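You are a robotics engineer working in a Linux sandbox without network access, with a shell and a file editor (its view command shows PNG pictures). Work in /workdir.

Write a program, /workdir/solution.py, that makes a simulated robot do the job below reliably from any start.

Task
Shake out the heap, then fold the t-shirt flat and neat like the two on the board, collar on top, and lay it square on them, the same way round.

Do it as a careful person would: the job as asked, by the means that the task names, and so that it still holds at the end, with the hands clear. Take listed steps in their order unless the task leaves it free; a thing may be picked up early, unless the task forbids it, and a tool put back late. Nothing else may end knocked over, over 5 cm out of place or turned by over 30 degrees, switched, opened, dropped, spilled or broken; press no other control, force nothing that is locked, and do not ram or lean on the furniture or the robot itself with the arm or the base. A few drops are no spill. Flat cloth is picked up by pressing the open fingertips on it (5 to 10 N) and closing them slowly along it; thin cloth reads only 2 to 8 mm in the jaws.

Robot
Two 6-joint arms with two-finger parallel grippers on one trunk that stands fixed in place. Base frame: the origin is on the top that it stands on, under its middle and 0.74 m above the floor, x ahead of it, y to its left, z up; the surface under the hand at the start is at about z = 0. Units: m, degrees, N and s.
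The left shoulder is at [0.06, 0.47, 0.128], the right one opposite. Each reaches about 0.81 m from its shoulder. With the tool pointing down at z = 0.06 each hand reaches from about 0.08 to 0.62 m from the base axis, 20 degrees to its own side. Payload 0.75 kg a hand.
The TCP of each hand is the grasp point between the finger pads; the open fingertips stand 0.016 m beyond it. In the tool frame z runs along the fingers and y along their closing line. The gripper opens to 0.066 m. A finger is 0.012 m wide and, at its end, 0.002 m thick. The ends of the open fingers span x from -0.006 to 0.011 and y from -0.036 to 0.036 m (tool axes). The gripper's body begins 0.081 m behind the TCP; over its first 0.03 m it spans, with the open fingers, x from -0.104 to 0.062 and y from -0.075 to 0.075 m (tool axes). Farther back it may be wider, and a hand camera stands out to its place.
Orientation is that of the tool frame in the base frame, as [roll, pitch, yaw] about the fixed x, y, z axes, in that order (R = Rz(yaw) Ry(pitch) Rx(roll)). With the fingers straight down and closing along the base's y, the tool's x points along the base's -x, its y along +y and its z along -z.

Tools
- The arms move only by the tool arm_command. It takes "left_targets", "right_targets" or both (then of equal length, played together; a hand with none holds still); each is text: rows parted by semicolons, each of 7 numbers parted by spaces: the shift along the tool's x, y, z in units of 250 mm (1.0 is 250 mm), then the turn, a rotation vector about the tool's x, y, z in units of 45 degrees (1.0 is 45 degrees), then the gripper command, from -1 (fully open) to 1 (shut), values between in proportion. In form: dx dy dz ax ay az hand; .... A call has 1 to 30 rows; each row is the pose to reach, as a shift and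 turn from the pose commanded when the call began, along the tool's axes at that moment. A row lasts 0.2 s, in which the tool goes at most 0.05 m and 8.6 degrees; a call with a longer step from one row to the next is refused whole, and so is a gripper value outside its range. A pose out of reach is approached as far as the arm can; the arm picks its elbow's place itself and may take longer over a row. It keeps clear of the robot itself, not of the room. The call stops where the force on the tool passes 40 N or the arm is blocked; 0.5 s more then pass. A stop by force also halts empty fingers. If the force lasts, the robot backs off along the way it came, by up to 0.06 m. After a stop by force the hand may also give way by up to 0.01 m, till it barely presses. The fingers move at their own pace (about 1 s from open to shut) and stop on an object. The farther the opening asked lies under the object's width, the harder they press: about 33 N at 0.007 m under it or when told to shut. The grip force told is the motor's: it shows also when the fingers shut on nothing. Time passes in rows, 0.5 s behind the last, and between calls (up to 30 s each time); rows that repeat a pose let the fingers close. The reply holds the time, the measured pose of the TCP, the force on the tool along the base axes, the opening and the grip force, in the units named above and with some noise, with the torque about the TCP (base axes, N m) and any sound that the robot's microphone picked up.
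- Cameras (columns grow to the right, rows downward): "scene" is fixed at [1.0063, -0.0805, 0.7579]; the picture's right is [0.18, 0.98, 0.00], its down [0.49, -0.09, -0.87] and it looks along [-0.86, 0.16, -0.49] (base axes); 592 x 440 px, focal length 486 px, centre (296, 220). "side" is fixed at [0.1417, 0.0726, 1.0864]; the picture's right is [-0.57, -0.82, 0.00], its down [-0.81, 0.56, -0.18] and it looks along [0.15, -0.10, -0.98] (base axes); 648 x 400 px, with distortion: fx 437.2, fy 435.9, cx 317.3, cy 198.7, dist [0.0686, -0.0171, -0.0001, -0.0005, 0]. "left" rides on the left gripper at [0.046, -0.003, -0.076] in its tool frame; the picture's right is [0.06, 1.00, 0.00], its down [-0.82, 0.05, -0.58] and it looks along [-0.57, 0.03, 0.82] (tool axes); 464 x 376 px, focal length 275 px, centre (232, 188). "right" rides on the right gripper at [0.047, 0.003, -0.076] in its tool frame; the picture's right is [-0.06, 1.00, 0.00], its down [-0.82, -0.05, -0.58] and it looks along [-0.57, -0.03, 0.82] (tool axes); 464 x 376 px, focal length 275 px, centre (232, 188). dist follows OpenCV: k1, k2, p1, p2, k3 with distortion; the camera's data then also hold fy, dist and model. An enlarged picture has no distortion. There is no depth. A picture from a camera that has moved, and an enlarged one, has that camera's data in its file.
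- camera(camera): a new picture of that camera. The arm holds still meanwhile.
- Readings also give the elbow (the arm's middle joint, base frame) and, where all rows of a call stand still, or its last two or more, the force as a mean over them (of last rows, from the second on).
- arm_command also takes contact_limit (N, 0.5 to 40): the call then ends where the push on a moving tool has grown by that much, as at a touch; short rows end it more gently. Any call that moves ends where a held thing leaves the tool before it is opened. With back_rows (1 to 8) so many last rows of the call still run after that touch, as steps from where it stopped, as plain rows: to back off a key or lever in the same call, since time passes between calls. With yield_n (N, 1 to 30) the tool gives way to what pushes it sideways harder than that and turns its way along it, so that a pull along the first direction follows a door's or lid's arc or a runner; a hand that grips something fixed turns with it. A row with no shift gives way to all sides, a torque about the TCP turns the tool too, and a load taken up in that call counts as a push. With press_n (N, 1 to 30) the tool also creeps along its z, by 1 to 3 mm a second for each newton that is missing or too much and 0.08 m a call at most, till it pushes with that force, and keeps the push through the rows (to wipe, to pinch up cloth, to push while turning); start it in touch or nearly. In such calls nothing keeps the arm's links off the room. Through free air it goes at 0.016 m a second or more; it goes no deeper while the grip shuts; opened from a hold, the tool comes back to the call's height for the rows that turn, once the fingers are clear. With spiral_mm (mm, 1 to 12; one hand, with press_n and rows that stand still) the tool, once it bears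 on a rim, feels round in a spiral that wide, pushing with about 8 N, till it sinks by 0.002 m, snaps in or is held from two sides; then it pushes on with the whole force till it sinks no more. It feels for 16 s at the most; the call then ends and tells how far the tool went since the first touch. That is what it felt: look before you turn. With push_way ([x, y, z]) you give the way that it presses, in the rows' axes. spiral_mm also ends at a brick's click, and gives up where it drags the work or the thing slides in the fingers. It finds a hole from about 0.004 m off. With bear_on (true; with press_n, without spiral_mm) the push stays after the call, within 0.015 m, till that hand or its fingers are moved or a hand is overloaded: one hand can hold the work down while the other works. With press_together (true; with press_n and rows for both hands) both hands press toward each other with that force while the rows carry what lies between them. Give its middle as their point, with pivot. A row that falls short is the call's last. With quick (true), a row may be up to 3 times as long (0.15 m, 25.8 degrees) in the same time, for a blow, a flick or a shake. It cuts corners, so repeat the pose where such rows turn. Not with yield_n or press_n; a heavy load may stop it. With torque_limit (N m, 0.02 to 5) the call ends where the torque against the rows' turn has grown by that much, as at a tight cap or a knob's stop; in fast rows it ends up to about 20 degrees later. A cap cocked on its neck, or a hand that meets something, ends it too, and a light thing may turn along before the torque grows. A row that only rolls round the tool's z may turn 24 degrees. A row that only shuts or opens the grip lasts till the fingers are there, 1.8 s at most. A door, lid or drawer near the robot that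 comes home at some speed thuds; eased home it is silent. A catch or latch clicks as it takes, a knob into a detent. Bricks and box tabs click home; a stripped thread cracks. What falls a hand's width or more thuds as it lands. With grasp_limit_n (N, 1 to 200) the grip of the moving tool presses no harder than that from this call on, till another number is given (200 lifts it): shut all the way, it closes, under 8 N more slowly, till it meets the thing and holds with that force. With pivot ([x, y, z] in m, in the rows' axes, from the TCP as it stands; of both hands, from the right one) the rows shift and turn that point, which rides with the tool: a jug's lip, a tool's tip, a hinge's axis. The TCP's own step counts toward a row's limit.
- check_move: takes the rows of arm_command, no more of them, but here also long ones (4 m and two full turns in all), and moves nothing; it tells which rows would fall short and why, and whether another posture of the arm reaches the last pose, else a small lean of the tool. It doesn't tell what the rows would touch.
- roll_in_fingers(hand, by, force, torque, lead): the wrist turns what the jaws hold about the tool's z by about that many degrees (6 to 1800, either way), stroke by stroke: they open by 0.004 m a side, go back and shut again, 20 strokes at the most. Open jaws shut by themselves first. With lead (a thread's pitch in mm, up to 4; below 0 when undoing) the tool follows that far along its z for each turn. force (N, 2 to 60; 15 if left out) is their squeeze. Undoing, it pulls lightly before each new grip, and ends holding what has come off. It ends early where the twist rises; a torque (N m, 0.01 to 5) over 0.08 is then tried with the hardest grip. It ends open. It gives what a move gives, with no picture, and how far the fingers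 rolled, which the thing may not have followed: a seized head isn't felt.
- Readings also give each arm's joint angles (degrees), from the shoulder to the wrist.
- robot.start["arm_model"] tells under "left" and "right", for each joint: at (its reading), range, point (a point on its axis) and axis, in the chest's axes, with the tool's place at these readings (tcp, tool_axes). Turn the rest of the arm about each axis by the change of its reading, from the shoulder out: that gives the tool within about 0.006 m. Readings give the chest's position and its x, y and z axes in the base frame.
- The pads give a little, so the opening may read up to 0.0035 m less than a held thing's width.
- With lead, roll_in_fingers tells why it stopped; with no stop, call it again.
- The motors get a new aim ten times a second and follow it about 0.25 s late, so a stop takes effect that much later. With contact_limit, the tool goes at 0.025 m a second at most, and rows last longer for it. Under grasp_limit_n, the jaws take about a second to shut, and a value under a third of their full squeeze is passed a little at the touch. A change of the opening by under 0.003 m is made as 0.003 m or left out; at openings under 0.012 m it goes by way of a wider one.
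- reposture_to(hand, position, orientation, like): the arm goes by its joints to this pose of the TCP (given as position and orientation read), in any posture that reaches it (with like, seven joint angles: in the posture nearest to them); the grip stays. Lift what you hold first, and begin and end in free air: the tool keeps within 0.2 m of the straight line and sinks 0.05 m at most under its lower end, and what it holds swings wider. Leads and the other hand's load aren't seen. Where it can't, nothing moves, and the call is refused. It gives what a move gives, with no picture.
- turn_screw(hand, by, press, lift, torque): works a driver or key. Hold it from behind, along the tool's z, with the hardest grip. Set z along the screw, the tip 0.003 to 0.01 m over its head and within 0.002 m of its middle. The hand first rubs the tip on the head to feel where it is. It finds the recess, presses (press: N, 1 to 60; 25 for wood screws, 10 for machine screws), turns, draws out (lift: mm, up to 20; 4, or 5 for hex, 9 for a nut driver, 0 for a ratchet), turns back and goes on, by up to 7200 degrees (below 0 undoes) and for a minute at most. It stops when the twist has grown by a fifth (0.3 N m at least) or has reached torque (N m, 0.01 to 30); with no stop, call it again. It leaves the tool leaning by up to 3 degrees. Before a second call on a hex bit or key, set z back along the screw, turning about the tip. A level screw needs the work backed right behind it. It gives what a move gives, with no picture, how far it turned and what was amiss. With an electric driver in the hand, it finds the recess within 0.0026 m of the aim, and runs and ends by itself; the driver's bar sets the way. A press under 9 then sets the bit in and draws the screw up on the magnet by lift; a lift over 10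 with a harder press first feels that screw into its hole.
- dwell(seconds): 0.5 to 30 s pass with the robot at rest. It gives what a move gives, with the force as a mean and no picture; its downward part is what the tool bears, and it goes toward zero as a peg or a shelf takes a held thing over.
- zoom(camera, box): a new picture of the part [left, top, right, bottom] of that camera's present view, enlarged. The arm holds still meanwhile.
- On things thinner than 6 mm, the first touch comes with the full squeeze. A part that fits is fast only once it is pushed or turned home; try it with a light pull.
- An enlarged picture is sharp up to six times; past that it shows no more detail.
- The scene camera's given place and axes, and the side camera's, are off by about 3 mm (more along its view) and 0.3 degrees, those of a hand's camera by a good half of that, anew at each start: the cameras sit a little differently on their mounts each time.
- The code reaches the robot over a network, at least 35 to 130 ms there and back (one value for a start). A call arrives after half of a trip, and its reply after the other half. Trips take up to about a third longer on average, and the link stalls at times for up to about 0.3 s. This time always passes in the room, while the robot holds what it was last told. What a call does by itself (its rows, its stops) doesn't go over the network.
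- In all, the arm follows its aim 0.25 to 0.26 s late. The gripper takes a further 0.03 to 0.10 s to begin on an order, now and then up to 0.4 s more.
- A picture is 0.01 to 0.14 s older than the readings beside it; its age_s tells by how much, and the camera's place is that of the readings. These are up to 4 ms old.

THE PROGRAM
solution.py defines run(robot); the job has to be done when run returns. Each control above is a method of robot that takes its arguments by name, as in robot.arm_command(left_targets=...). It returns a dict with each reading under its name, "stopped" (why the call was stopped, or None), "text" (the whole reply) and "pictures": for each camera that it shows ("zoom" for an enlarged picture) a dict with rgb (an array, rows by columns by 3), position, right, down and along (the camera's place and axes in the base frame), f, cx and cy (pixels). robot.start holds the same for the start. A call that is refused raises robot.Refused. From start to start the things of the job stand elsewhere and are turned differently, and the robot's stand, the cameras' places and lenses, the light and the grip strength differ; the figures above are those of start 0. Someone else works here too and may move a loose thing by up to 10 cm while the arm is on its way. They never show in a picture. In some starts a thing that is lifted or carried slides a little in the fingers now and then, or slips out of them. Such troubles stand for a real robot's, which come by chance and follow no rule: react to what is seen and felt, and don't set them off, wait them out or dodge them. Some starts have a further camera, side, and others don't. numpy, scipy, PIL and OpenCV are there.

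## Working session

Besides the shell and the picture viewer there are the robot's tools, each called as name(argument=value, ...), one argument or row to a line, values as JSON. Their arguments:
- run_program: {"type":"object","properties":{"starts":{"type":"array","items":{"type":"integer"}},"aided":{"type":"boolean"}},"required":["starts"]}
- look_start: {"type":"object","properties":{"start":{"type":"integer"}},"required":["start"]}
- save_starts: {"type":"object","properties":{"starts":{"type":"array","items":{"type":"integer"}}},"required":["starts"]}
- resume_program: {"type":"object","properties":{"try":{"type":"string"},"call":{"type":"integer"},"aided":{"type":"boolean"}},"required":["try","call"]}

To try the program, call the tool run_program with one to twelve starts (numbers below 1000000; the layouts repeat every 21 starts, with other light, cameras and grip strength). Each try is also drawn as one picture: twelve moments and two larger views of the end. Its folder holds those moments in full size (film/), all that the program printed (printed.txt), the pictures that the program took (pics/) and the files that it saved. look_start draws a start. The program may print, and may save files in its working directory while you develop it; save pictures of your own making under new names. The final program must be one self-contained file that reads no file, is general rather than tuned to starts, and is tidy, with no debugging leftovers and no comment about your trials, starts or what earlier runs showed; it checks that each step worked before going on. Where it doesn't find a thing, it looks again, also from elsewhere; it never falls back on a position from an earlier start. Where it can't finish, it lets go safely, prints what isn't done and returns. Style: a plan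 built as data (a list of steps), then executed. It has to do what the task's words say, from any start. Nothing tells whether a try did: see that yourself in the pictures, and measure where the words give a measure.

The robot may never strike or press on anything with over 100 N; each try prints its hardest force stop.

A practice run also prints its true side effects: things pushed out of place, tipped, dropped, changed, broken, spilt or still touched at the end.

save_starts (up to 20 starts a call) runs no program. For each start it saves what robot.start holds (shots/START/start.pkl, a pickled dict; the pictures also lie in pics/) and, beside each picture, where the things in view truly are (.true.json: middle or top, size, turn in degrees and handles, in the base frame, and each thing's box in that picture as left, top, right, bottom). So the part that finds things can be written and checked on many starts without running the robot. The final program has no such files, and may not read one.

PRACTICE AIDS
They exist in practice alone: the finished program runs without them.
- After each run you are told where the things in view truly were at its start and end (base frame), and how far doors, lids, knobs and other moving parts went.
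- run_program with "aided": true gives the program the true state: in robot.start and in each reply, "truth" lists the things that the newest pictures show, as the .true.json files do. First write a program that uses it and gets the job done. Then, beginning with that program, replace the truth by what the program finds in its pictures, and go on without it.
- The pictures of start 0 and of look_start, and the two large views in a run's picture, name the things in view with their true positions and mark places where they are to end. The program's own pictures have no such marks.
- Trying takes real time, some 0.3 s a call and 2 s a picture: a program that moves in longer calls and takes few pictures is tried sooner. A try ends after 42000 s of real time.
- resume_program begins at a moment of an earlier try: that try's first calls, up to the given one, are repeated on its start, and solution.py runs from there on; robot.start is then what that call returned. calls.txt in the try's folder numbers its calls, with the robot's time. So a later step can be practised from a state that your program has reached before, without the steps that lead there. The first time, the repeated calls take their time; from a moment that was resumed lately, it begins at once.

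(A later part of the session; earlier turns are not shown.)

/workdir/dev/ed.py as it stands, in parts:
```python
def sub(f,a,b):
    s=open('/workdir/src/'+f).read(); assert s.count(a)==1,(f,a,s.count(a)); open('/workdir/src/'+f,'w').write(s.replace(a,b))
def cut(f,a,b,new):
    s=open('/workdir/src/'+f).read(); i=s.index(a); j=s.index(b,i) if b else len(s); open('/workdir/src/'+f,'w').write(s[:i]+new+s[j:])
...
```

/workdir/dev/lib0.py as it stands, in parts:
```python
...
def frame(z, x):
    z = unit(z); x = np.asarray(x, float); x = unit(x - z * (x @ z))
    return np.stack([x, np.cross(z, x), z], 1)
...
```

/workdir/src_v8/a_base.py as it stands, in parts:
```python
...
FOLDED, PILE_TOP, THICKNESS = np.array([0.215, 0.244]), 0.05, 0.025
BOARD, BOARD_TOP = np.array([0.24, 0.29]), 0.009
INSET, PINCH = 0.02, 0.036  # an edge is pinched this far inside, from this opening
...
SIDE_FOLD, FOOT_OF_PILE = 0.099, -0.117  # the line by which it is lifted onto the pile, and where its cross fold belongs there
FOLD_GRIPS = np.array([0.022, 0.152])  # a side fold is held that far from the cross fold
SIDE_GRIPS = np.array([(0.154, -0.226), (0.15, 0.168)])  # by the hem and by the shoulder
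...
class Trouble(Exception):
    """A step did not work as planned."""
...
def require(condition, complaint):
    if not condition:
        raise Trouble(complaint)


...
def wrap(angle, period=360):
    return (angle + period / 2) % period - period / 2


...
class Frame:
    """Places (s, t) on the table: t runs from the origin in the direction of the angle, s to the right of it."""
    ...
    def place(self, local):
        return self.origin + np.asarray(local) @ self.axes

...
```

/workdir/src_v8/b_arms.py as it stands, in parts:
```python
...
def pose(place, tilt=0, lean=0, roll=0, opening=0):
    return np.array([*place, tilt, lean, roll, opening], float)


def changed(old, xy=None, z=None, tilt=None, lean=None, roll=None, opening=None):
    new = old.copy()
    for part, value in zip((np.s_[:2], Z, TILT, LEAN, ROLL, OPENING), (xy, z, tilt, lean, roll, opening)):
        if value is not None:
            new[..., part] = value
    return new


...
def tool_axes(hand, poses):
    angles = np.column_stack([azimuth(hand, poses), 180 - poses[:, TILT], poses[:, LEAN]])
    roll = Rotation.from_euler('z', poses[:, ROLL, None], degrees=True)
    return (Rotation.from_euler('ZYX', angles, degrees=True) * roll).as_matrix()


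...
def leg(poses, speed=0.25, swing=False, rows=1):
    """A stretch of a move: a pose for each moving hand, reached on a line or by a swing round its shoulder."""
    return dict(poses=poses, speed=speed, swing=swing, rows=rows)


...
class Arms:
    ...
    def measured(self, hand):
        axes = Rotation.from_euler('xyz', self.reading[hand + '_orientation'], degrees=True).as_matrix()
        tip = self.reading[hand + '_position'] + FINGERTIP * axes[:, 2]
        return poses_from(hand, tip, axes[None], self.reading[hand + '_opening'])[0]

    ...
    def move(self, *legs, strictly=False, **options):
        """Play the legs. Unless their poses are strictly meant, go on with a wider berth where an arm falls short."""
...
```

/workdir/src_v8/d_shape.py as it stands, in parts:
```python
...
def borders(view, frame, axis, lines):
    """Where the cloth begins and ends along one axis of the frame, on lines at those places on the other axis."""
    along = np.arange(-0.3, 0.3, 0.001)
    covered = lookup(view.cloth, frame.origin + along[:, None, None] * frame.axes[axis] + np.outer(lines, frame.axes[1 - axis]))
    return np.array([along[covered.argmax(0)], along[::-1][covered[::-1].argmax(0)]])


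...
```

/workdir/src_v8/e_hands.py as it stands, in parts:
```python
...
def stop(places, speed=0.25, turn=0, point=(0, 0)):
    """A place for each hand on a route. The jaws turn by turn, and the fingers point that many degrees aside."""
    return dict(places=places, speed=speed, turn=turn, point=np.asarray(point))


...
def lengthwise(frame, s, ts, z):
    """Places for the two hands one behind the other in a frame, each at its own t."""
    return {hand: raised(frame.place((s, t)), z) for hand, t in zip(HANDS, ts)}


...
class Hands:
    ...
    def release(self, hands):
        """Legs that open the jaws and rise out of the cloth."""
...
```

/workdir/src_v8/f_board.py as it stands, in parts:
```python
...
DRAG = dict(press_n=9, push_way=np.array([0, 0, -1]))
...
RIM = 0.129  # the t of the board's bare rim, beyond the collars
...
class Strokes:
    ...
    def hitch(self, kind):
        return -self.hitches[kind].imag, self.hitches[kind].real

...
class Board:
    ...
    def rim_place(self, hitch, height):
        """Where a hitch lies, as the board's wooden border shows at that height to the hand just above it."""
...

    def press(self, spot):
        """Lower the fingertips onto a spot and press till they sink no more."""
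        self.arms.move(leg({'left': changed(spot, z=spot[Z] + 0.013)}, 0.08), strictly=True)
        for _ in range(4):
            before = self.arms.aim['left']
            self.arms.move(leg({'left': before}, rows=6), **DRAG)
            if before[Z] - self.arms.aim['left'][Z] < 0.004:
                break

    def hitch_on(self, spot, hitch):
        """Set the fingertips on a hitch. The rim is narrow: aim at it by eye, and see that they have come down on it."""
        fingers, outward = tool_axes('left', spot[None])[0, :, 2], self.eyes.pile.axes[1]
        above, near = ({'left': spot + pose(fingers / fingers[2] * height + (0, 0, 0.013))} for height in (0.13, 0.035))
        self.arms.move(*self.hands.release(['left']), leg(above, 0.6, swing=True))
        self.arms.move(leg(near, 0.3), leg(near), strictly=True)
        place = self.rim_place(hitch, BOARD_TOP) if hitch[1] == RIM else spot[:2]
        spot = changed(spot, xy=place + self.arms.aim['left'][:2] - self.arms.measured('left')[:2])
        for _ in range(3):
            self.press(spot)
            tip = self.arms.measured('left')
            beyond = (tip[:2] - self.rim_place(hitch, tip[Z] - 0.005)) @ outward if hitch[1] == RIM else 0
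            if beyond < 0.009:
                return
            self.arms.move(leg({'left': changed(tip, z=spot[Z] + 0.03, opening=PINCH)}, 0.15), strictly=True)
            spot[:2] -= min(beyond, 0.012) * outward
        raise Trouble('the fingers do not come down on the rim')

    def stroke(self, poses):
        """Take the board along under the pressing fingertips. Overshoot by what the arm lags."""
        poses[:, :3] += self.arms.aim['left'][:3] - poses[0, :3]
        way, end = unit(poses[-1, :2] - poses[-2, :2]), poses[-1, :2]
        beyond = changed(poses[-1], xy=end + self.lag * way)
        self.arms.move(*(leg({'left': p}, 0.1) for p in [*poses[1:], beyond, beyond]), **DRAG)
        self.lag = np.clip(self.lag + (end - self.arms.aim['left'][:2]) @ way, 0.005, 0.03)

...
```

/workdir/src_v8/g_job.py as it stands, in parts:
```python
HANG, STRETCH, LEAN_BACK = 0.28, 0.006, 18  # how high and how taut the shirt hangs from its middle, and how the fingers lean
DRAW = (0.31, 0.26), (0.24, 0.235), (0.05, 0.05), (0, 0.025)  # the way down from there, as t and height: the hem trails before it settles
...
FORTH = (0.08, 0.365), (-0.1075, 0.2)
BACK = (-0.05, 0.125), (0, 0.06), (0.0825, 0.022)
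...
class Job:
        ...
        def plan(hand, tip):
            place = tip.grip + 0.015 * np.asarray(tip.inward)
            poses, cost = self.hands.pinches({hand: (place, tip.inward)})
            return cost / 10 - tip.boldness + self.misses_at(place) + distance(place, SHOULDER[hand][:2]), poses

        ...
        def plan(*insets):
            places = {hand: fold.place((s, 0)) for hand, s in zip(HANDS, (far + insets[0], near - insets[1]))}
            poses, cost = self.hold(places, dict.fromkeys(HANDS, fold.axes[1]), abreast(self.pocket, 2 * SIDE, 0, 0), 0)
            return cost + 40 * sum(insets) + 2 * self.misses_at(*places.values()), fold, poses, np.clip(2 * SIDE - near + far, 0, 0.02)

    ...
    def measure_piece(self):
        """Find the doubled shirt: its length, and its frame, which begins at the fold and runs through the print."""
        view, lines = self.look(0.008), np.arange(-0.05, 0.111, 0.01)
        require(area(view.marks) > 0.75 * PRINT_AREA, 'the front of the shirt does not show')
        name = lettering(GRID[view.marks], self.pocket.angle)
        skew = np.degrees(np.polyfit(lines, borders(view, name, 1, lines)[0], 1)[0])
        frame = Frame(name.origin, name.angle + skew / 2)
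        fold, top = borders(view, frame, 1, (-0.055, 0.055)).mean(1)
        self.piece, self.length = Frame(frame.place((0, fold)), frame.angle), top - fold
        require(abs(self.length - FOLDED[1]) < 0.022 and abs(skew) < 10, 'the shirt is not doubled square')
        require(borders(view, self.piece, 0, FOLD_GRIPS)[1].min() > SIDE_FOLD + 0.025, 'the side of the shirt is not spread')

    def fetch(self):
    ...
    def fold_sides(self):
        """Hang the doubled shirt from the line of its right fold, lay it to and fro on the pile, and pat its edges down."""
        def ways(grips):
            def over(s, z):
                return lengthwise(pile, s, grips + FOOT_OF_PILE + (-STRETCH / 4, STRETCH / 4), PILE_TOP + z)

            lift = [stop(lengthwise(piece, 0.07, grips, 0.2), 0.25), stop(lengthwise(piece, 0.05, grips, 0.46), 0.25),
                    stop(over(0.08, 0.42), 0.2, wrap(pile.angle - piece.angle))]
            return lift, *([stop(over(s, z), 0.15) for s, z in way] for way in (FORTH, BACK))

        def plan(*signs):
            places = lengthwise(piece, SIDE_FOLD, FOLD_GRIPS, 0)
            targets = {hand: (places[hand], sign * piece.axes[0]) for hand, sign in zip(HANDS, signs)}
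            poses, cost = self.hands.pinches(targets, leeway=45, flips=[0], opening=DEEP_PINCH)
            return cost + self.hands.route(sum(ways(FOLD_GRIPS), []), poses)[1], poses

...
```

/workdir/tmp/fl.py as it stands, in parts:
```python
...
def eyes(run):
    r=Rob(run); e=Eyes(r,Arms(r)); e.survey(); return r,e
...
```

```bash
cd /workdir; cat src/b_arms.py
```

```text
# Poses. A pose is the place of the fingertips, three angles and the opening of the jaws. The tilt leans
# the fingers away from their shoulder, the lean sideways, and the roll turns the hand about them.
Z, TILT, LEAN, ROLL, OPENING = range(2, 7)


def pose(place, tilt=0, lean=0, roll=0, opening=0):
    return np.array([*place, tilt, lean, roll, opening], float)


def changed(old, xy=None, z=None, tilt=None, lean=None, roll=None, opening=None):
    new = old.copy()
    for part, value in zip((np.s_[:2], Z, TILT, LEAN, ROLL, OPENING), (xy, z, tilt, lean, roll, opening)):
        if value is not None:
            new[..., part] = value
    return new


def other(hand):
    return HANDS[hand == 'left']


def azimuth(hand, place):
    return bearing(np.asarray(place)[..., :2] - SHOULDER[hand][:2])


def tool_axes(hand, poses):
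    angles = np.column_stack([azimuth(hand, poses), 180 - poses[:, TILT], poses[:, LEAN]])
    roll = Rotation.from_euler('z', poses[:, ROLL, None], degrees=True)
    return (Rotation.from_euler('ZYX', angles, degrees=True) * roll).as_matrix()


def poses_from(hand, tip, axes, opening):
    """The poses with the fingertips at one place and the given stack of tool axes."""
    own = Rotation.from_euler('z', -azimuth(hand, tip), degrees=True) * Rotation.from_matrix(axes)
    return np.array([pose(tip, wrap(180 - a), b, c, opening) for a, b, c in own.as_euler('YXZ', degrees=True)])


def skeleton(hand, poses):
    """Tool axes, wrist and elbow for each pose, and whether the joints allow it."""
    axes = tool_axes(hand, poses)
    wrist = poses[:, :3] - (HAND + FINGERTIP) * axes[:, :, 2]
    arm = wrist - SHOULDER[hand]
    span = np.linalg.norm(arm, axis=1)
    out = np.linalg.norm(arm[:, :2], axis=1)
    upper = np.arctan2(out, arm[:, 2]) - np.arccos(np.clip((UPPER_ARM ** 2 + span ** 2 - FOREARM ** 2) / (2 * UPPER_ARM * span), -1, 1))
    elbow = SHOULDER[hand] + UPPER_ARM * raised(unit(arm[:, :2]) * np.sin(upper)[:, None], np.cos(upper))
    forearm, hinge = unit(wrist - elbow), unit(np.cross((0, 0, 1), arm))
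    along, under, aside = ((way * axes[:, :, 2]).sum(1) for way in (forearm, np.cross(hinge, forearm), hinge))
    bend, twist = np.degrees([np.arccos(along.clip(-1, 1)), abs(np.arctan2(aside, under))])
    ahead = (arm[:, :2] * heading(azimuth(hand, poses))).sum(1)
    allowed = (span < 0.598) & (ahead > 0.08) & (abs(np.degrees(upper) + 5) < 82) & (bend > 9) & (bend < 121)
    return axes, wrist, elbow, allowed & (twist < 70) & (abs(poses[:, ROLL]) + twist < 165)


def balls(hand, poses):
    """The hand and its arm as balls: their centres for each pose, and their radii."""
    axes, wrist, elbow, _ = skeleton(hand, poses)
    centres = poses[:, None, :3] + np.einsum('nij,kj->nki', axes, HAND_BALLS[:, :3])
    links = [a + (b - a) * share for a, b in ((wrist, elbow), (elbow, SHOULDER[hand])) for share in np.arange(1, 7) / 6]
    return np.concatenate([centres, np.stack(links, 1)], 1), np.r_[HAND_BALLS[:, 3], [0.033] * len(links)]


def clearance(hand, poses, room):
    """The gap that each pose leaves to the robot and to the room: maps of the distance from things, with their heights."""
    centres, radii = balls(hand, poses)
    gaps = [from_segment(centres, a, b) - radii - radius for a, b, radius in MAST]
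    centres, radii = centres[:, :len(HAND_BALLS)], HAND_BALLS[:, 3]
    for shoulder in SHOULDER.values():
        gaps.append(from_segment(centres, shoulder * [1, 1, -1], shoulder) - radii - 0.075)
        gaps.append(np.maximum(distance(centres[..., :2], shoulder[:2]) - 0.115, centres[..., 2] - 0.035) - radii)
    gaps += [np.maximum(lookup(field, centres), centres[..., 2] - height) - radii for field, height in room]
    gaps.append((centres[..., 2] - radii)[:, 2:])
    _, wrist, _, allowed = skeleton(hand, poses)
    span = distance(wrist, SHOULDER[hand])[:, None]
    return np.where(allowed, np.concatenate([*gaps, 0.592 - span, span - 0.222], 1).min(1), -1)


def gap_between(poses):
    """The gap between the two arms, for each pair of their poses."""
    (a, radii), (b, _) = (balls(hand, poses[hand]) for hand in HANDS)
    squares = (a * a).sum(2)[:, :, None] + (b * b).sum(2)[:, None] - 2 * a @ b.transpose(0, 2, 1)
    return (np.sqrt(abs(squares)) - radii[:, None] - radii).min((1, 2))


def leg(poses, speed=0.25, swing=False, rows=1):
    """A stretch of a move: a pose for each moving hand, reached on a line or by a swing round its shoulder."""
    return dict(poses=poses, speed=speed, swing=swing, rows=rows)


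SHARES = np.linspace(0, 1, 21)
SHIFTS = np.array([pose((0, 0, 0), tilt, lean) for tilt in range(-56, 81, 8) for lean in range(-36, 37, 12)])


def between(hand, start, end, swing):
    """Poses from start to end that bend round the mast. In a wide swing the arm draws in first, to pass the other arm."""
    poses = changed(start + (end - start) * SHARES[:, None], opening=end[OPENING])
    centre, angles = SHOULDER[hand][:2], azimuth(hand, [start, end])
    if swing and np.ptp(angles) > 15:
        first, last = distance([start[:2], end[:2]], centre)
        radii = np.interp(SHARES, (0, 0.35, 0.65, 1), (first, min(first, 0.32), min(last, 0.32), last))
        poses[:, :2] = centre + heading(np.interp(SHARES, (0.2, 0.8), angles)) * radii[:, None]
    aside = poses[:, :2] - np.column_stack([np.interp(poses[:, Z], (0.08, 0.58), (0, MAST[1][1][0])), 0 * SHARES])
    gaps = distance(aside, 0)
    poses[:, :2] += unit(aside) * np.maximum(min(gaps[0], gaps[-1], 0.14) - gaps, 0)[:, None]
    return poses


def eased(hand, poses, rivals, room, margin):
    """The poses, tilted and leant as little and as smoothly as it takes to keep in reach and clear of the other arm's."""
    def gaps(own, others):
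        return np.minimum(clearance(hand, own, room), gap_between({hand: own, other(hand): others}) - 0.008)

    plain = gaps(poses, rivals)
    short, possible = distance(poses[0, :3], poses[-1, :3]) < 0.05, clearance(hand, poses[-1:], [])[0] > margin - 0.014
    ends_well = possible and (short or plain[-1] > -0.01)
    if ends_well and (short or plain.min() >= min(plain[0], plain[-1], margin) - 0.002):
        return poses
    trials = poses[1:, None] + SHIFTS
    trials[abs(trials[..., LEAN]) < 6, LEAN] = 0
    lack = np.clip(margin + 0.003 - gaps(trials.reshape(-1, 7), np.repeat(rivals[1:], len(SHIFTS), 0)), 0, 0.06)
    costs = 2000 * lack.reshape(len(trials), -1) + distance(SHIFTS, 0) / 50
    if ends_well:
        trials[-1], costs[-1] = poses[-1], 1000 * distance(SHIFTS, 0)
    changes = (distance(SHIFTS[:, None], SHIFTS) / 12) ** 2
    totals, onward = [changes[distance(SHIFTS, 0).argmin()] + costs[0]], 0
    for cost in costs[1:]:
        totals.append((totals[-1] + changes).min(1) + cost)
    for i in reversed(range(len(costs))):
        best = np.argmin(totals[i] + onward)
        poses[i + 1], onward = trials[i, best], changes[best]
    return poses


def path(start, legs, room, margin):
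    """The poses of each hand, row by row, from the start poses on, and the number of the leg that each row belongs to."""
    rows, numbers = {hand: start[hand][None] for hand in HANDS}, [0]
    for number, stretch in enumerate(legs):
        fine = {hand: between(hand, rows[hand][-1], stretch['poses'].get(hand, rows[hand][-1]), stretch['swing']) for hand in HANDS}
        step, turn = min(stretch['speed'] * ROW_TIME, 0.14), np.clip(stretch['speed'] * 50, 7.5, 22)
        effort = 1e-6
        for hand in stretch['poses']:
            poses = fine[hand] = eased(hand, fine[hand], fine[other(hand)], room, margin)
            turns = Rotation.from_matrix(tool_axes(hand, poses))
            effort = np.maximum(effort, distance(poses[1:, :3], poses[:-1, :3]) / step)
            effort = np.maximum(effort, np.degrees((turns[1:] * turns[:-1].inv()).magnitude()) / turn)
        effort = np.r_[0, effort.cumsum()]
        count = max(stretch['rows'], int(np.ceil(effort[-1] - 0.02)))
        marks = np.arange(1, count + 1) / count * effort[-1]
        for hand in HANDS:
            rows[hand] = np.vstack([rows[hand], np.column_stack([np.interp(marks, effort, part) for part in fine[hand].T])])
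        numbers += [number] * count
    return rows, numbers


class Arms:
    """Moves the hands along legs and keeps track of what they were told and where they are."""

    def __init__(self, robot):
        self.robot, self.reading, self.room = robot, robot.start, []
        self.aim = {hand: self.measured(hand) for hand in HANDS}
        for hand in HANDS:
            self.aim[hand][OPENING] = JAWS if self.aim[hand][OPENING] > 0.02 else 0

    def measured(self, hand):
        axes = Rotation.from_euler('xyz', self.reading[hand + '_orientation'], degrees=True).as_matrix()
        tip = self.reading[hand + '_position'] + FINGERTIP * axes[:, 2]
        return poses_from(hand, tip, axes[None], self.reading[hand + '_opening'])[0]

    def holds(self, hand):
        return self.aim[hand][OPENING] == 0 and self.reading[hand + '_opening'] > EMPTY_JAWS

    def move(self, *legs, strictly=False, **options):
        """Play the legs. Unless their poses are strictly meant, go on with a wider berth where an arm falls short."""
        for margin in [-np.inf] if strictly or 'press_n' in options else [0.012, 0.03, 0.045]:
            rows, numbers = path(self.aim, legs, self.room, margin)
            rows = {hand: rows[hand] for hand in HANDS if any(hand in stretch['poses'] for stretch in legs)}
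            done = self.play(rows, options)
            if done == len(numbers) - 1:
                return
            off = sum(distance(poses[done:, :3], self.aim[hand][:3]) for hand, poses in rows.items())
            legs = legs[numbers[min(done + off.argmin() + 1, len(numbers) - 1)]:]
        raise Trouble('a move fell short')

    def play(self, rows, options):
        """Send the rows in as few calls as may be. Tells how many were surely reached."""
        turns = [Rotation.from_matrix(tool_axes(hand, poses)) for hand, poses in rows.items()]
        first, total = 0, len(turns[0]) - 1
        while first < total:
            last = min(first + 30, total)
            while any((turn[first:last + 1] * turn[first].inv()).magnitude().max() > 2.9 for turn in turns):
                last -= 1
            if not self.send({hand: poses[first:last + 1] for hand, poses in rows.items()}, options):
                break
            first = last
        return first

    def send(self, rows, options):
        targets, quick = {}, False
        for hand, poses in rows.items():
            axes = tool_axes(hand, poses)
            shifts = (poses[:, :3] - FINGERTIP * axes[:, :, 2] - poses[0, :3] + FINGERTIP * axes[0, :, 2]) @ axes[0]
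            turns = Rotation.from_matrix(axes[0].T @ axes)
            quick |= distance(shifts[1:], shifts[:-1]).max() > 0.0495 or (turns[1:] * turns[:-1].inv()).magnitude().max() > 0.148
            table = np.column_stack([shifts / 0.25, turns.as_rotvec() * 4 / np.pi, 1 - 2 * poses[:, OPENING] / JAWS])[1:]
            if 'push_way' in options:
                options = dict(options, push_way=(options['push_way'] @ axes[0]).round(4).tolist())
            targets[hand + '_targets'] = '; '.join(' '.join(f'{value:.5f}' for value in row) for row in table)
        try:
            self.reading = self.robot.arm_command(**targets, **options, **({'quick': True} if quick else {}))
        except self.robot.Refused as refusal:
            raise Trouble(f'a move was refused: {refusal}')
        stopped, pressed = self.reading['stopped'], 'press_n' in options
        lag = max(distance(self.measured(hand)[:3], poses[-1, :3]) for hand, poses in rows.items())
        short = lag > (0.02 if 'out of reach' in self.reading['text'] else 0.08) and not pressed
        for hand, poses in rows.items():
            self.aim[hand] = poses[-1].copy()
            if stopped or short or pressed:
                self.aim[hand][:OPENING] = self.measured(hand)[:OPENING]
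            if stopped or short:
                self.aim[hand][OPENING] = poses[np.argmin(distance(poses[:, :3], self.aim[hand][:3])), OPENING]
        require(not stopped, f'a move was stopped: {stopped}')
        return not short
```

```bash
cd /workdir; awk '/== put the board back/{f=1} f' runs/026_start109/log.txt | grep -v "TRUTH\|NOW\|aim=\| camera \| zoom " | cut -c1-230 | head -70
```

```text
== put the board back t=268 n=166
  STROKE (-0.00,0.13) 165x5 -> [-0.051, 0.203] -0.3
[167 t=269.8 w=2705 cpu=0.44] arm_command bring/hitch_on/play left_targets=5 quick=True
     l p=[0.2084, 0.1789, 0.1635] o=[-178.4, 23.3, 6.6] F=[0.6, -1.1, 1.7] op=0.0356 gf=0.0 q=[52, 3, 0, 102, 19, 89, -125]
     TEXT left joints allow a turn about the tool's z of: [50.0, -300.0]
[168 t=271.0 w=2706 cpu=0.01] arm_command bring/hitch_on/play left_targets=3 quick=True
     l p=[0.1692, 0.1813, 0.071] o=[-178.9, 23.2, 0.1] F=[1.2, -1.2, 2.2] op=0.0356 gf=0.1 q=[57, 7, 0, 116, 20, 72, -132]
     TEXT left joints allow a turn about the tool's z of: [40.0, -300.0]
  RIM n=169 shift=[-0.002, -0.004] tip=[0.0, 0.017] z=0.056 f=[0.026, 0.188],-2.0 f=[0.022, 0.19],-3.0 s=[0.022, 0.187],-1.0
[170 t=272.7 w=2710 cpu=0.35] arm_command hitch_on/press/play left_targets=3
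     l p=[0.1513, 0.1819, 0.0353] o=[-179.2, 23.4, -3.1] F=[1.1, -0.8, 2.3] op=0.0356 gf=0.2 q=[60, 10, 0, 120, 21, 65, -135]
     TEXT left joints allow a turn about the tool's z of: [40.0, -310.0]
[171 t=274.5 w=2717 cpu=0.01] arm_command hitch_on/press/play left_targets=6 press_n=9 push_way=[0.3907, -0.0, 0.9205]
     l p=[0.1511, 0.182, 0.0315] o=[-179.5, 23.5, -3.6] F=[0.8, 2.3, 13.0] op=0.0352 gf=0.1 q=[60, 11, 0, 120, 21, 64, -136]
     TEXT left joints allow a turn about the tool's z of: [40.0, -310.0]
[172 t=276.3 w=2719 cpu=0.01] arm_command hitch_on/press/play left_targets=6 press_n=9 push_way=[0.3987, 0.008, 0.917]
     l p=[0.1511, 0.182, 0.0315] o=[-179.5, 23.5, -3.6] F=[1.9, 1.3, 11.1] op=0.0352 gf=0.0 q=[60, 11, 0, 120, 21, 65, -136]
     TEXT left joints allow a turn about the tool's z of: [40.0, -310.0]
  RIM n=173 shift=[-0.001, -0.0] tip=[-0.001, -0.005] z=0.017 f=[0.025, 0.188],-2.0 f=[0.021, 0.19],-3.0 s=[0.022, 0.187],-1.0
[174 t=278.9 w=2734 cpu=0.37] arm_command bring/stroke/play left_targets=7 press_n=9 push_way=[0.3987, 0.008, 0.917]
     l p=[0.0781, 0.1991, 0.0321] o=[178.9, 22.4, -2.0] F=[5.6, -3.2, 12.0] op=0.0356 gf=0.0 q=[71, 2, 0, 132, 26, 56, -128]
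     TEXT left joints allow a turn about the tool's z of: [40.0, -300.0]
[175 t=281.4 w=2743 cpu=0.03] arm_command from_afar/park/play left_targets=9 right_targets=9 quick=True
     l p=[0.311, 0.4509, 0.258] o=[-173.8, 0.3, 147.5] F=[0.0, 0.1, -2.4] op=0.0656 gf=0.1 q=[0, -18, 0, 103, 5, 98, -32]
     r p=[0.2718, -0.4807, 0.3051] o=[-179.9, -0.3, 177.4] F=[4.4, 0.5, 3.5] op=0.0656 gf=0.0 q=[-3, -26, 0, 100, 0, 106, 0]
     TEXT left joints allow a turn about the tool's z of: [140.0, -200.0] | right joints allow a turn about the tool's z of: [170.0, -170.0]
[176 t=282.6 w=2743 cpu=0.00] arm_command from_afar/park/play left_targets=2 right_targets=2 quick=True
     l p=[0.3109, 0.5153, 0.2905] o=[179.1, -1.6, -170.1] F=[-3.8, 0.0, -4.0] op=0.0656 gf=0.1 q=[-10, -18, 0, 96, -1, 103, 0]
     r p=[0.2717, -0.4806, 0.2926] o=[-179.9, -0.3, 177.4] F=[4.0, -0.9, 4.6] op=0.0656 gf=0.1 q=[-3, -26, 0, 103, 0, 104, 0]
     TEXT left joints allow a turn about the tool's z of: [170.0, -170.0] | right joints allow a turn about the tool's z of: [170.0, -170.0]
  PILE n=178 [-0.072, 0.194] 4.3
  STROKE (-0.04,0.13) 180x9 -> [-0.198, 0.162] 11.1
[179 t=285.3 w=2746 cpu=0.42] arm_command bring/hitch_on/play left_targets=7 quick=True
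     l p=[0.1183, 0.2631, 0.1896] o=[-172.6, 16.4, 40.5] F=[0.2, -0.7, 3.2] op=0.0356 gf=0.0 q=[58, -25, 0, 124, 17, 87, -84]
     TEXT left joints allow a turn about the tool's z of: [90.0, -260.0]
[180 t=286.1 w=2747 cpu=0.00] arm_command bring/hitch_on/play left_targets=1 quick=True
     l p=[0.107, 0.261, 0.1627] o=[-178.3, 22.7, 18.0] F=[0.0, -0.8, 2.2] op=0.0356 gf=0.1 q=[57, -23, 0, 128, 22, 83, -109]
     TEXT left joints allow a turn about the tool's z of: [60.0, -280.0]
[181 t=287.4 w=2748 cpu=0.01] arm_command bring/hitch_on/play left_targets=3 quick=True
     l p=[0.0679, 0.2587, 0.0676] o=[-178.5, 23.2, 7.7] F=[0.2, -1.3, 1.7] op=0.0356 gf=0.1 q=[67, -14, 0, 141, 25, 63, -119]
     TEXT left joints allow a turn about the tool's z of: [50.0, -290.0]
  RIM n=182 shift=[0.013, 0.017] tip=[-0.022, -0.008] z=0.053 f=[-0.049, 0.204],1.0 f=[-0.052, 0.204],-1.0 s=[-0.049, 0.201],0.0
[183 t=289.2 w=2759 cpu=0.37] arm_command hitch_on/press/play left_targets=3 STOP=stopped in row 3 (left hand): the force on the tool passed its limit at 46 N (the readings are from after the stop); the commanded pose is now the m
     l p=[0.0684, 0.2397, 0.0549] o=[-179.6, 24.9, 8.4] F=[0.6, -0.2, 5.7] op=0.0356 gf=0.1 q=[67, -9, 0, 140, 28, 59, -121]
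     TEXT left joints allow a turn about the tool's z of: [50.0, -290.0] | stops so far: 1, the hardest at 46 N | stopped in row 3 (left hand): the force on the tool passed its limit at 46 N (the readings are from after the stop);
  TROUBLE a move was stopped: stopped in row 3 (left hand): the force on the tool passed its limit at 46 N (the readings are from after the stop); the commanded pose is now the measured one w:1598/put_back:1487/bring:1165/hitch_on
== put the board back t=289 n=184
  STROKE (-0.00,0.13) 180x12 -> [-0.251, 0.181] 4.3
[185 t=291.0 w=2777 cpu=0.37] arm_command bring/hitch_on/play left_targets=3 quick=True
     l p=[0.1182, 0.2145, 0.1626] o=[-179.6, 23.0, 15.5] F=[-2.2, 3.3, -1.6] op=0.0356 gf=0.1 q=[60, -14, 0, 121, 22, 80, -109]
     TEXT left joints allow a turn about the tool's z of: [60.0, -280.0] | stops so far: 1, the hardest at 46 N
[186 t=292.3 w=2785 cpu=0.01] arm_command bring/hitch_on/play left_targets=3 quick=True
     l p=[0.0853, 0.2092, 0.0754] o=[179.7, 22.3, 8.2] F=[-0.6, -1.0, 2.2] op=0.0356 gf=0.1 q=[68, -7, 0, 132, 25, 62, -117]
     TEXT left joints allow a turn about the tool's z of: [50.0, -290.0] | stops so far: 1, the hardest at 46 N
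  RIM n=187 shift=[0.027, 0.014] tip=[-0.029, 0.008] z=0.061 f=[-0.048, 0.189],-1.0 f=[-0.05, 0.19],-2.0 s=[-0.048, 0.187],-1.0
[188 t=293.9 w=2791 cpu=0.34] arm_command hitch_on/press/play left_targets=3
     l p=[0.0764, 0.1817, 0.0371] o=[-179.6, 22.8, 7.0] F=[0.2, 5.5, 2.1] op=0.0356 gf=0.0 q=[72, 3, 0, 130, 27, 56, -119]
     TEXT left joints allow a turn about the tool's z of: [50.0, -290.0] | stops so far: 1, the hardest at 46 N
[189 t=295.8 w=2803 cpu=0.00] arm_command hitch_on/press/play left_targets=6 press_n=9 push_way=[0.3907, -0.0, 0.9205]
     l p=[0.076, 0.1774, 0.0325] o=[179.5, 23.0, 6.4] F=[1.2, 6.2, 11.6] op=0.0348 gf=0.1 q=[72, 4, 0, 130, 28, 54, -120]
     TEXT left joints allow a turn about the tool's z of: [50.0, -290.0] | stops so far: 1, the hardest at 46 N
[190 t=297.6 w=2805 cpu=0.00] arm_command hitch_on/press/play left_targets=6 press_n=9 push_way=[0.3907, -0.008, 0.9205]
     l p=[0.076, 0.1774, 0.0325] o=[179.5, 23.0, 6.4] F=[-0.2, 4.6, 10.8] op=0.0352 gf=0.1 q=[72, 4, 0, 130, 28, 54, -120]
     TEXT left joints allow a turn about the tool's z of: [50.0, -290.0] | stops so far: 1, the hardest at 46 N
  RIM n=191 shift=[0.0, 0.02] tip=[0.028, -0.01] z=0.018 f=[-0.052, 0.186],-2.0 f=[-0.054, 0.186],-3.0 s=[-0.05, 0.184],-2.0
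[192 t=301.5 w=2833 cpu=0.38] arm_command bring/stroke/play left_targets=14 press_n=9 push_way=[0.3907, -0.008, 0.9205]
     l p=[-0.104, 0.1583, 0.0356] o=[179.3, 22.7, 8.1] F=[6.2, 3.7, 9.7] op=0.0356 gf=0.1 q=[106, 6, 0, 126, 31, 42, -88]
     TEXT left joints allow a turn about the tool's z of: [80.0, -260.0] | stops so far: 1, the hardest at 46 N
[193 t=304.1 w=2840 cpu=0.02] arm_command from_afar/park/play left_targets=10 right_targets=10 quick=True
     l p=[0.3112, 0.4762, 0.264] o=[-176.9, 3.3, 170.1] F=[-3.5, -0.4, -3.4] op=0.0656 gf=0.1 q=[-4, -22, 0, 105, 4, 94, -14]
```

```bash
cd /workdir; grep -h "RIM" runs/026_start*/log.txt runs/023_start*/log.txt | sed 's/.* z=\([0-9.-]*\).*/\1/' | sort -n | uniq -c | tr '\n' ' '; echo; awk '/== put the board back/{f=1} f' runs/026_start118/log.txt | grep  "STROKE\|PILE\|RIM\|TROUBLE\|==" | cut -c1-170 | head -70
```

```text
      2 0.005       4 0.006       4 0.007       3 0.008       3 0.009       5 0.010       5 0.011      13 0.012       5 0.013       1 0.014       6 0.015       7 0.016       1 0.017       4 0.018       4 0.019       1 0.020       2 0.022       1 0.024       1 0.026       1 0.027       1 0.036       1 0.040       1 0.045       1 0.046       5 0.049       1 0.050       5 0.051       5 0.052       6 0.053      13 0.054      10 0.055      12 0.056       7 0.057       2 0.058       2 0.059       1 0.060       1 0.061 
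== put the board back t=252 n=169
  STROKE (-0.04,0.13) 165x5 -> [-0.048, 0.196] 1.9
  RIM n=172 shift=[0.001, 0.004] tip=[-0.004, 0.009] z=0.057 f=[0.016, 0.186],-4.0 f=[0.012, 0.188],-5.0 s=[0.014, 0.186],-4.0
  RIM n=176 shift=[0.001, -0.002] tip=[0.001, 0.007] z=0.007 f=[0.016, 0.186],-4.0 f=[0.012, 0.188],-5.0 s=[0.014, 0.186],-4.0
  PILE n=181 [-0.049, 0.193] 1.6
  STROKE (-0.04,0.13) 180x13 -> [-0.232, 0.15] 11.4
  RIM n=185 shift=[0.003, 0.003] tip=[-0.007, 0.008] z=0.054 f=[-0.053, 0.186],4.0 f=[-0.057, 0.187],3.0 s=[-0.055, 0.186],5.0
  RIM n=189 shift=[0.002, -0.003] tip=[0.0, 0.004] z=0.007 f=[-0.053, 0.185],4.0 f=[-0.058, 0.186],3.0 s=[-0.055, 0.185],4.0
  PILE n=194 [-0.235, 0.143] 11.3
  STROKE (-0.09,0.13) 180x11 -> [-0.358, 0.066] 26.2
  RIM n=198 shift=[0.002, -0.0] tip=[-0.006, 0.01] z=0.055 f=[-0.235, 0.142],14.0 f=[-0.24, 0.142],14.0 s=[-0.237, 0.142],15.0
  RIM n=202 shift=[0.001, -0.006] tip=[0.001, 0.001] z=0.011 f=[-0.237, 0.14],14.0 f=[-0.242, 0.14],14.0 s=[-0.239, 0.139],15.0
  PILE n=212 [-0.353, 0.058] 31.9 | f [-0.0, -5.0] 3 | f [5.0, -4.0] 3 | s [2.0, -4.0] 2
  STROKE (0.09,0.13) 0x9 -> [-0.245, 0.108] 44.0
  RIM n=215 shift=[0.003, 0.0] tip=[-0.009, 0.01] z=0.049 f=[-0.353, 0.063],29.0 f=[-0.358, 0.062],29.0 s=[-0.355, 0.062],30.0
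  RIM n=219 shift=[0.002, -0.005] tip=[-0.002, 0.005] z=0.009 f=[-0.355, 0.061],28.0 f=[-0.36, 0.06],28.0 s=[-0.357, 0.06],29.0
  PILE n=229 [-0.341, 0.048] 28.2 | f [6.0, -12.0] -2 | f [11.0, -11.0] -2 | s [8.0, -11.0] -3
  STROKE (0.04,0.13) 15x11 -> [-0.227, 0.142] 42.5
  RIM n=232 shift=[-0.018, 0.011] tip=[0.022, 0.018] z=0.040 f=[-0.347, 0.06],30.0 f=[-0.352, 0.059],30.0 s=[-0.349, 0.059],31.0
  RIM n=236 shift=[0.0, -0.005] tip=[-0.016, 0.016] z=0.007 f=[-0.349, 0.059],30.0 f=[-0.354, 0.058],30.0 s=[-0.351, 0.058],31.0
  RIM n=241 shift=[-0.004, -0.008] tip=[-0.022, -0.006] z=0.012 f=[-0.355, 0.055],29.0 s=[-0.353, 0.056],31.0 f=[-0.359, 0.055],29.0
  PILE n=245 [-0.231, 0.149] 43.9
  STROKE (-0.09,0.13) 180x7 -> [-0.274, 0.067] 53.4
  RIM n=248 shift=[-0.006, -0.009] tip=[0.005, 0.03] z=0.049 f=[-0.235, 0.149],47.0 f=[-0.238, 0.147],46.0 s=[-0.233, 0.151],48.0
  RIM n=252 shift=[-0.009, -0.016] tip=[0.002, 0.012] z=0.011 f=[-0.236, 0.145],48.0 s=[-0.235, 0.147],49.0 f=[-0.24, 0.143],47.0
  RIM n=257 shift=[-0.007, -0.018] tip=[0.003, -0.015] z=0.015 s=[-0.237, 0.144],49.0 f=[-0.24, 0.139],49.0 f=[-0.244, 0.137],48.0
  PILE n=267 [-0.3, 0.053] 59.5 | f [-9.0, 2.0] 1 | f [-6.0, 4.0] 1 | s [-12.0, -5.0] -0
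  STROKE (-0.04,0.13) 315x2 -> [-0.28, 0.062] 55.4
  RIM n=270 shift=[0.011, 0.002] tip=[-0.01, 0.014] z=0.053 f=[-0.291, 0.051],59.0 s=[-0.288, 0.058],60.0 f=[-0.294, 0.049],59.0
  RIM n=274 shift=[0.001, 0.01] tip=[0.011, -0.012] z=0.016 s=[-0.288, 0.057],60.0 f=[-0.291, 0.051],59.0 f=[-0.294, 0.049],59.0
  PILE n=284 [-0.277, 0.058] 58.1 | f [-4.0, -1.0] 2 | f [0.0, 1.0] 2 | s [-7.0, -7.0] 2
```

```bash
cd /workdir
cat dev/ed.py; cat tmp/reh.py | head -70
```

```text
def sub(f,a,b):
    s=open('/workdir/src/'+f).read(); assert s.count(a)==1,(f,a,s.count(a)); open('/workdir/src/'+f,'w').write(s.replace(a,b))
def cut(f,a,b,new):
    s=open('/workdir/src/'+f).read(); i=s.index(a); j=s.index(b,i) if b else len(s); open('/workdir/src/'+f,'w').write(s[:i]+new+s[j:])
A,B,C,D,E,F,G='a_base.py b_arms.py c_eyes.py d_shape.py e_hands.py f_board.py g_job.py'.split()
"""rehearse all motions of fold stage without cloth"""
import sys,pickle,time,traceback,os; os.environ['OPENBLAS_NUM_THREADS']='1'; sys.path[:0]=['/workdir/sim']
from h import build
import numpy as np
PILES=[(-.30,.14,29),(-.215,.145,53),(-.22,.17,58),(-.24,.16,37),(-.34,.15,41),(-.27,.21,50),(-.27,.16,28),(-.33,.2,38),(-.27,.086,50),(-.3,.17,56),(-.3,.2,20),(-.3,.16,24),(-.28,.235,25),(-.29,.07,57),(-.24,.157,53),(-.2,.1,50),(-.27,.22,73),(-.34,.19,55),(-.255,.23,48),(-.33,.17,48),(-.31,.22,18)]
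MODE=os.environ.get('MODE','cloth board'); NOISE=float(os.environ.get('NOISE',1))
class Rob:
    def __init__(s,n): s.start=pickle.load(open(f"/workdir/shots/{n}/start.pkl",'rb'))
    def camera(s,camera): return s.start
def one(n):
    G=build(eval(os.environ.get('OVER','{}'))); out=[]; globals().update({k:G[k] for k in('Frame','HANDS','Trouble')})
    job=G['Job'](Rob(n)); A=job.arms; job.hands.park=lambda *a:0; job.survey(); del job.hands.park; S=job.sites; worst=[9,'']; room0=A.room; rows_n=[0]
    def send(rows,options):
        allr={h:rows.get(h,np.tile(A.aim[h],(len(next(iter(rows.values()))),1))) for h in HANDS}; rows_n[0]+=len(allr['left'])+1.5
        for nm,g in [(h,G['clearance'](h,rows[h],A.room)) for h in rows]+[('gap',G['gap_between'](allr))]:
            if g.min()<worst[0]: p=allr.get(nm,allr['left'])[g.argmin()]; worst[:]=g.min(),f"{nm[0]}:{[f.name for f in traceback.extract_stack()[-4:-2]]}{p[:3].round(2)}{p[3:6].round().astype(int)}".replace("'",'')
        for h,p in rows.items(): A.aim[h]=p[-1].copy()
        return True
    A.send=send; A.measured=lambda h:A.aim[h]; A.holds=lambda h:A.aim[h][6]==0; job.eyes.has_moved=lambda *a:False; job.eyes.look=lambda *a:type('V',(),{'cloth':0})
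    job.view=None; ch=job.hands.cheapest; why=['']
    def ch2(o):
        try: return ch(o)
        except Trouble:
            why[0]=' '.join(f"{h[0]}{p[0,:3].round(2)} {G['clearance'](h,p,A.room).max()*1000:.0f}/{G['clearance'](h,p,[]).max()*1000:.0f} r{abs(p[:,5]).min():.0f}" for h,(p,c) in o.items()); raise
    job.hands.cheapest=ch2
    rg=np.random.RandomState(n); x,y,a=PILES[n%21]; B=job.board; strokes=[0]
    def locate(e,m=0): job.eyes.note_pile(Frame(e.origin+rg.normal(0,.005,2)*NOISE,e.angle+rg.normal(0,2)*NOISE)); strokes[0]+=1; job.hands.park()
    B.locate=locate; B.rim_place=lambda h,z:job.eyes.pile.place(h); B.find=lambda:job.eyes.note_pile(Frame((x,y),a)); job.inspect=lambda:0
    class Sh(Frame):
        def __init__(s,f,up=True):
            super().__init__(f.origin+rg.normal(0,.008,2)*NOISE,f.angle+rg.normal(0,3)*NOISE); s.face_up=up
            s.marks=s.place([(u,t) for u in np.arange(-.06,.061,.004) for t in (.115,.121,.127)]+[(u,t) for u in (-.01,0,.01) for t in np.arange(.033,.1,.004)])
        def side_grips(s,side,inboard): return s.place((G['SIDE_GRIPS']+[(0,0),(-inboard,.3*inboard)])*(side,1))
    G['borders']=lambda v,f,axis,l:np.array([[-.168]*len(l),[.168]*len(l)] if axis==0 else [[-.24]*len(l),[.21]*len(l)])
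    G['span_hem']=lambda *a:True
    def stage(name,fn):
        worst[:]=9,''; rows_n[0]=0; strokes[0]=0
        try: fn(); job.hands.park(); out.append(f'{name} {worst[0]*1000:.0f}'+(worst[1] if worst[0]<0 else '')+(f' x{strokes[0]}' if strokes[0] else ''))
        except Trouble as e:
            w='/'.join([f.name for f in traceback.extract_tb(e.__traceback__)][2:5]); out.append(f'FAIL {name} {str(e)[-9:]} {w} {why[0]}'); A.aim.update({h:G['PARK'][h].copy() for h in HANDS})
    f=job.berth; hem=Frame(job.runway.place((0,.226)),job.runway.angle)
    def side(f,up):
        job.shirt=Sh(f,up); ok=[]
        for sd,ib in [(a,b) for a in (-1,1) for b in (0,.04,.08)]:
            try: job.laid=[]; ok.append(job.by_side(sd,ib))
            except Trouble: pass
        if not ok: raise Trouble('no side')
        c,poses,how=min(ok,key=lambda p:p[0]); out.append(f'{len(ok)}{how[0][0]}{how[2]:.3f}'); job.hands.pinch(poses,None); job.lay(*how)
    def hemlay():
        F=S.landing(.42); T=G['Tip']; e=((.2,0),(0,.2)); tips=[T(F.place((s,.28)),-F.axes[1],.5,e) for s in(-.15,.15)]
        c,poses,how=job.by_corners(tips,0); job.hands.pinch(poses,None); job.lay(*how)
    def mid(f):
        job.laid=['hem']; job.view=type('V',(),{'marks':np.ones(700)}); job.shirt=Sh(f); job.find_shirt=lambda:0; job.fold_across()
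    job.hands.park()
    if 'lays' in MODE:
        stage('H',hemlay); stage('Hup',lambda:side(hem,True)); stage('Hdn',lambda:side(hem,False)); stage('Bup',lambda:side(f,True)); stage('Bdn',lambda:side(f,False)); stage('HX',lambda:mid(hem))
    job.length=.24; job.measure_piece=lambda:0; job.piece=job.pocket
    if 'cloth' in MODE: stage('X',lambda:mid(f))
    job.view=type('V',(),{'cloth':G['painted'](job.pocket.place([(-.168,0),(.168,0),(.168,.08),(.212,.055),(.265,.155),(.05,.24),(-.265,.155)]))})
    if 'board' in MODE: stage('fetch',job.fetch)
    else: B.home=Frame((x,y),a); job.eyes.note_pile(Frame(G['BAY'].origin+rg.uniform(-.014,.014,2)*NOISE,G['BAY'].angle+rg.uniform(-8,8)*NOISE))
    if 'cloth' in MODE: stage('Z',lambda:(job.fold_sides(),A.move(*job.hands.release(['left']),G['leg']({'left':G['LOOKOUT']},.5,swing=True)),out.append(str((A.aim['left']-G['LOOKOUT']).round()[3:6]))))
    if 'board' in MODE: B.top=.075; stage('back',job.put_back); out.append(f'{(job.eyes.pile.origin-B.home.origin).round(3)} {job.eyes.pile.angle-B.home.angle:.0f}')
    return f'{n} '+' | '.join(out)
if __name__=='__main__':
    from multiprocessing import Pool
    with Pool(2) as p: print('\n'.join(p.map(one,[int(a) for a in sys.argv[1:]] or range(21),1)))
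```

```bash
cd /workdir; cat > tmp/e1.py <<'EOF'
from ed import *
sub(A,"FOLD_GRIPS = np.array([0.022, 0.152])  # a side fold is held that far from the cross fold","FOLD_GRIPS = np.array([0.022, 0.19])  # a side fold is held that far from the cross fold, at the most")
sub(G,"HANG, STRETCH, LEAN_BACK = 0.28, 0.006, 18","HANG, STRETCH, LEAN_BACK = 0.28, 0.006, 18")
sub(G,"PATS = ","OVERHANG, TAUT = 0.047, 0.01  # more cloth beyond the right hand would droop into a pleat; the hands pull that far apart\nPATS = ")
sub(G,"""        require(borders(view, self.piece, 0, FOLD_GRIPS)[1].min() > SIDE_FOLD + 0.025, 'the side of the shirt is not spread')
""","""        self.grips = np.minimum(FOLD_GRIPS, borders(view, self.piece, 1, [SIDE_FOLD])[1] - OVERHANG) - (0, 0.018 * self.retakes)
        require(borders(view, self.piece, 0, self.grips)[1].min() > SIDE_FOLD + 0.025, 'the side of the shirt is not spread')
""")
sub(G,"self.piece, self.length = Frame(frame.place((0, fold)), frame.angle), top - fold\n        require(abs(self.length - FOLDED[1])","self.piece, self.length = Frame(frame.place((0, fold)), frame.angle), top - fold\n        require(abs(self.length - FOLDED[1])")
cut(G,"        def ways(grips):","        def plan(*signs):","""        def ways(grips):
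            def over(s, z):
                return lengthwise(pile, s, taut + FOOT_OF_PILE, PILE_TOP + z)

            taut = grips + (-TAUT / 2, TAUT / 2)
            lift = [stop(lengthwise(piece, 0.07, taut, 0.2), 0.25), stop(lengthwise(piece, 0.05, taut, 0.46), 0.25),
                    stop(over(0.08, 0.42), 0.2, wrap(pile.angle - piece.angle))]
            return lift, *([stop(over(s, z), 0.15) for s, z in way] for way in (FORTH, BACK))

""")
sub(G,"lengthwise(piece, SIDE_FOLD, FOLD_GRIPS, 0)","lengthwise(piece, SIDE_FOLD, self.grips, 0)")
sub(G,"sum(ways(FOLD_GRIPS), [])","sum(ways(self.grips), [])")
cut(F,"    def press(self, spot):","    def stroke(self, poses):",'''    def press(self, spot):
        """Bring the fingertips just over the pile's height above a spot, and press down till they sink no more."""
        self.arms.move(leg({'left': changed(spot, z=PILE_TOP + 0.01)}, 0.08), strictly=True)
        for _ in range(6):
            before = self.arms.aim['left']
            self.arms.move(leg({'left': before}, rows=8), **DRAG)
            if before[Z] - self.arms.aim['left'][Z] < 0.004:
                break

    def hitch_on(self, spot, hitch):
        """Set the fingertips on a hitch. The rim is narrow: aim at it by eye, and see that they have come down on it."""
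        fingers, outward = tool_axes('left', spot[None])[0, :, 2], self.eyes.pile.axes[1]
        above, near = ({'left': spot + pose(fingers / fingers[2] * height + (0, 0, 0.013))} for height in (0.13, 0.035))
        self.arms.move(*self.hands.release(['left']), leg(above, 0.6, swing=True))
        self.arms.move(leg(near, 0.3), leg(near), strictly=True)
        if hitch[1] != RIM:
            return self.press(changed(spot, xy=spot[:2] + self.arms.aim['left'][:2] - self.arms.measured('left')[:2]))
        spot = changed(spot, xy=self.rim_place(hitch, BOARD_TOP) + self.arms.aim['left'][:2] - self.arms.measured('left')[:2])
        for _ in range(4):
            self.press(spot)
            tip = self.arms.measured('left')
            on_pile = tip[Z] > BOARD_TOP + THICKNESS
            beyond = -0.008 if on_pile else (tip[:2] - self.rim_place(hitch, tip[Z] - 0.005)) @ outward
            if not on_pile and beyond < 0.009:
                return
            self.arms.move(leg({'left': changed(tip, z=PILE_TOP + THICKNESS, opening=PINCH)}, 0.15), strictly=True)
            spot[:2] -= min(beyond, 0.012) * outward
        raise Trouble('the fingers do not come down on the rim')

''')
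EOF
PYTHONPATH=dev python tmp/e1.py; grep -n "self.length\|FOLD_GRIPS" src/*.py | cut -c1-160
```

```text
src/a_base.py:37:FOLD_GRIPS = np.array([0.022, 0.19])  # a side fold is held that far from the cross fold, at the most
src/e_hands.py:225:        needs += [(self.access[hand], (SIDE_FOLD, t), 0.02) for hand, t in zip(HANDS, FOLD_GRIPS)]
src/g_job.py:255:        self.piece, self.length = Frame(frame.place((0, fold)), frame.angle), top - fold
src/g_job.py:256:        require(abs(self.length - FOLDED[1]) < 0.022 and abs(skew) < 10, 'the shirt is not doubled square')
src/g_job.py:257:        self.grips = np.minimum(FOLD_GRIPS, borders(view, self.piece, 1, [SIDE_FOLD])[1] - OVERHANG) - (0, 0.018 * self.retakes)
```

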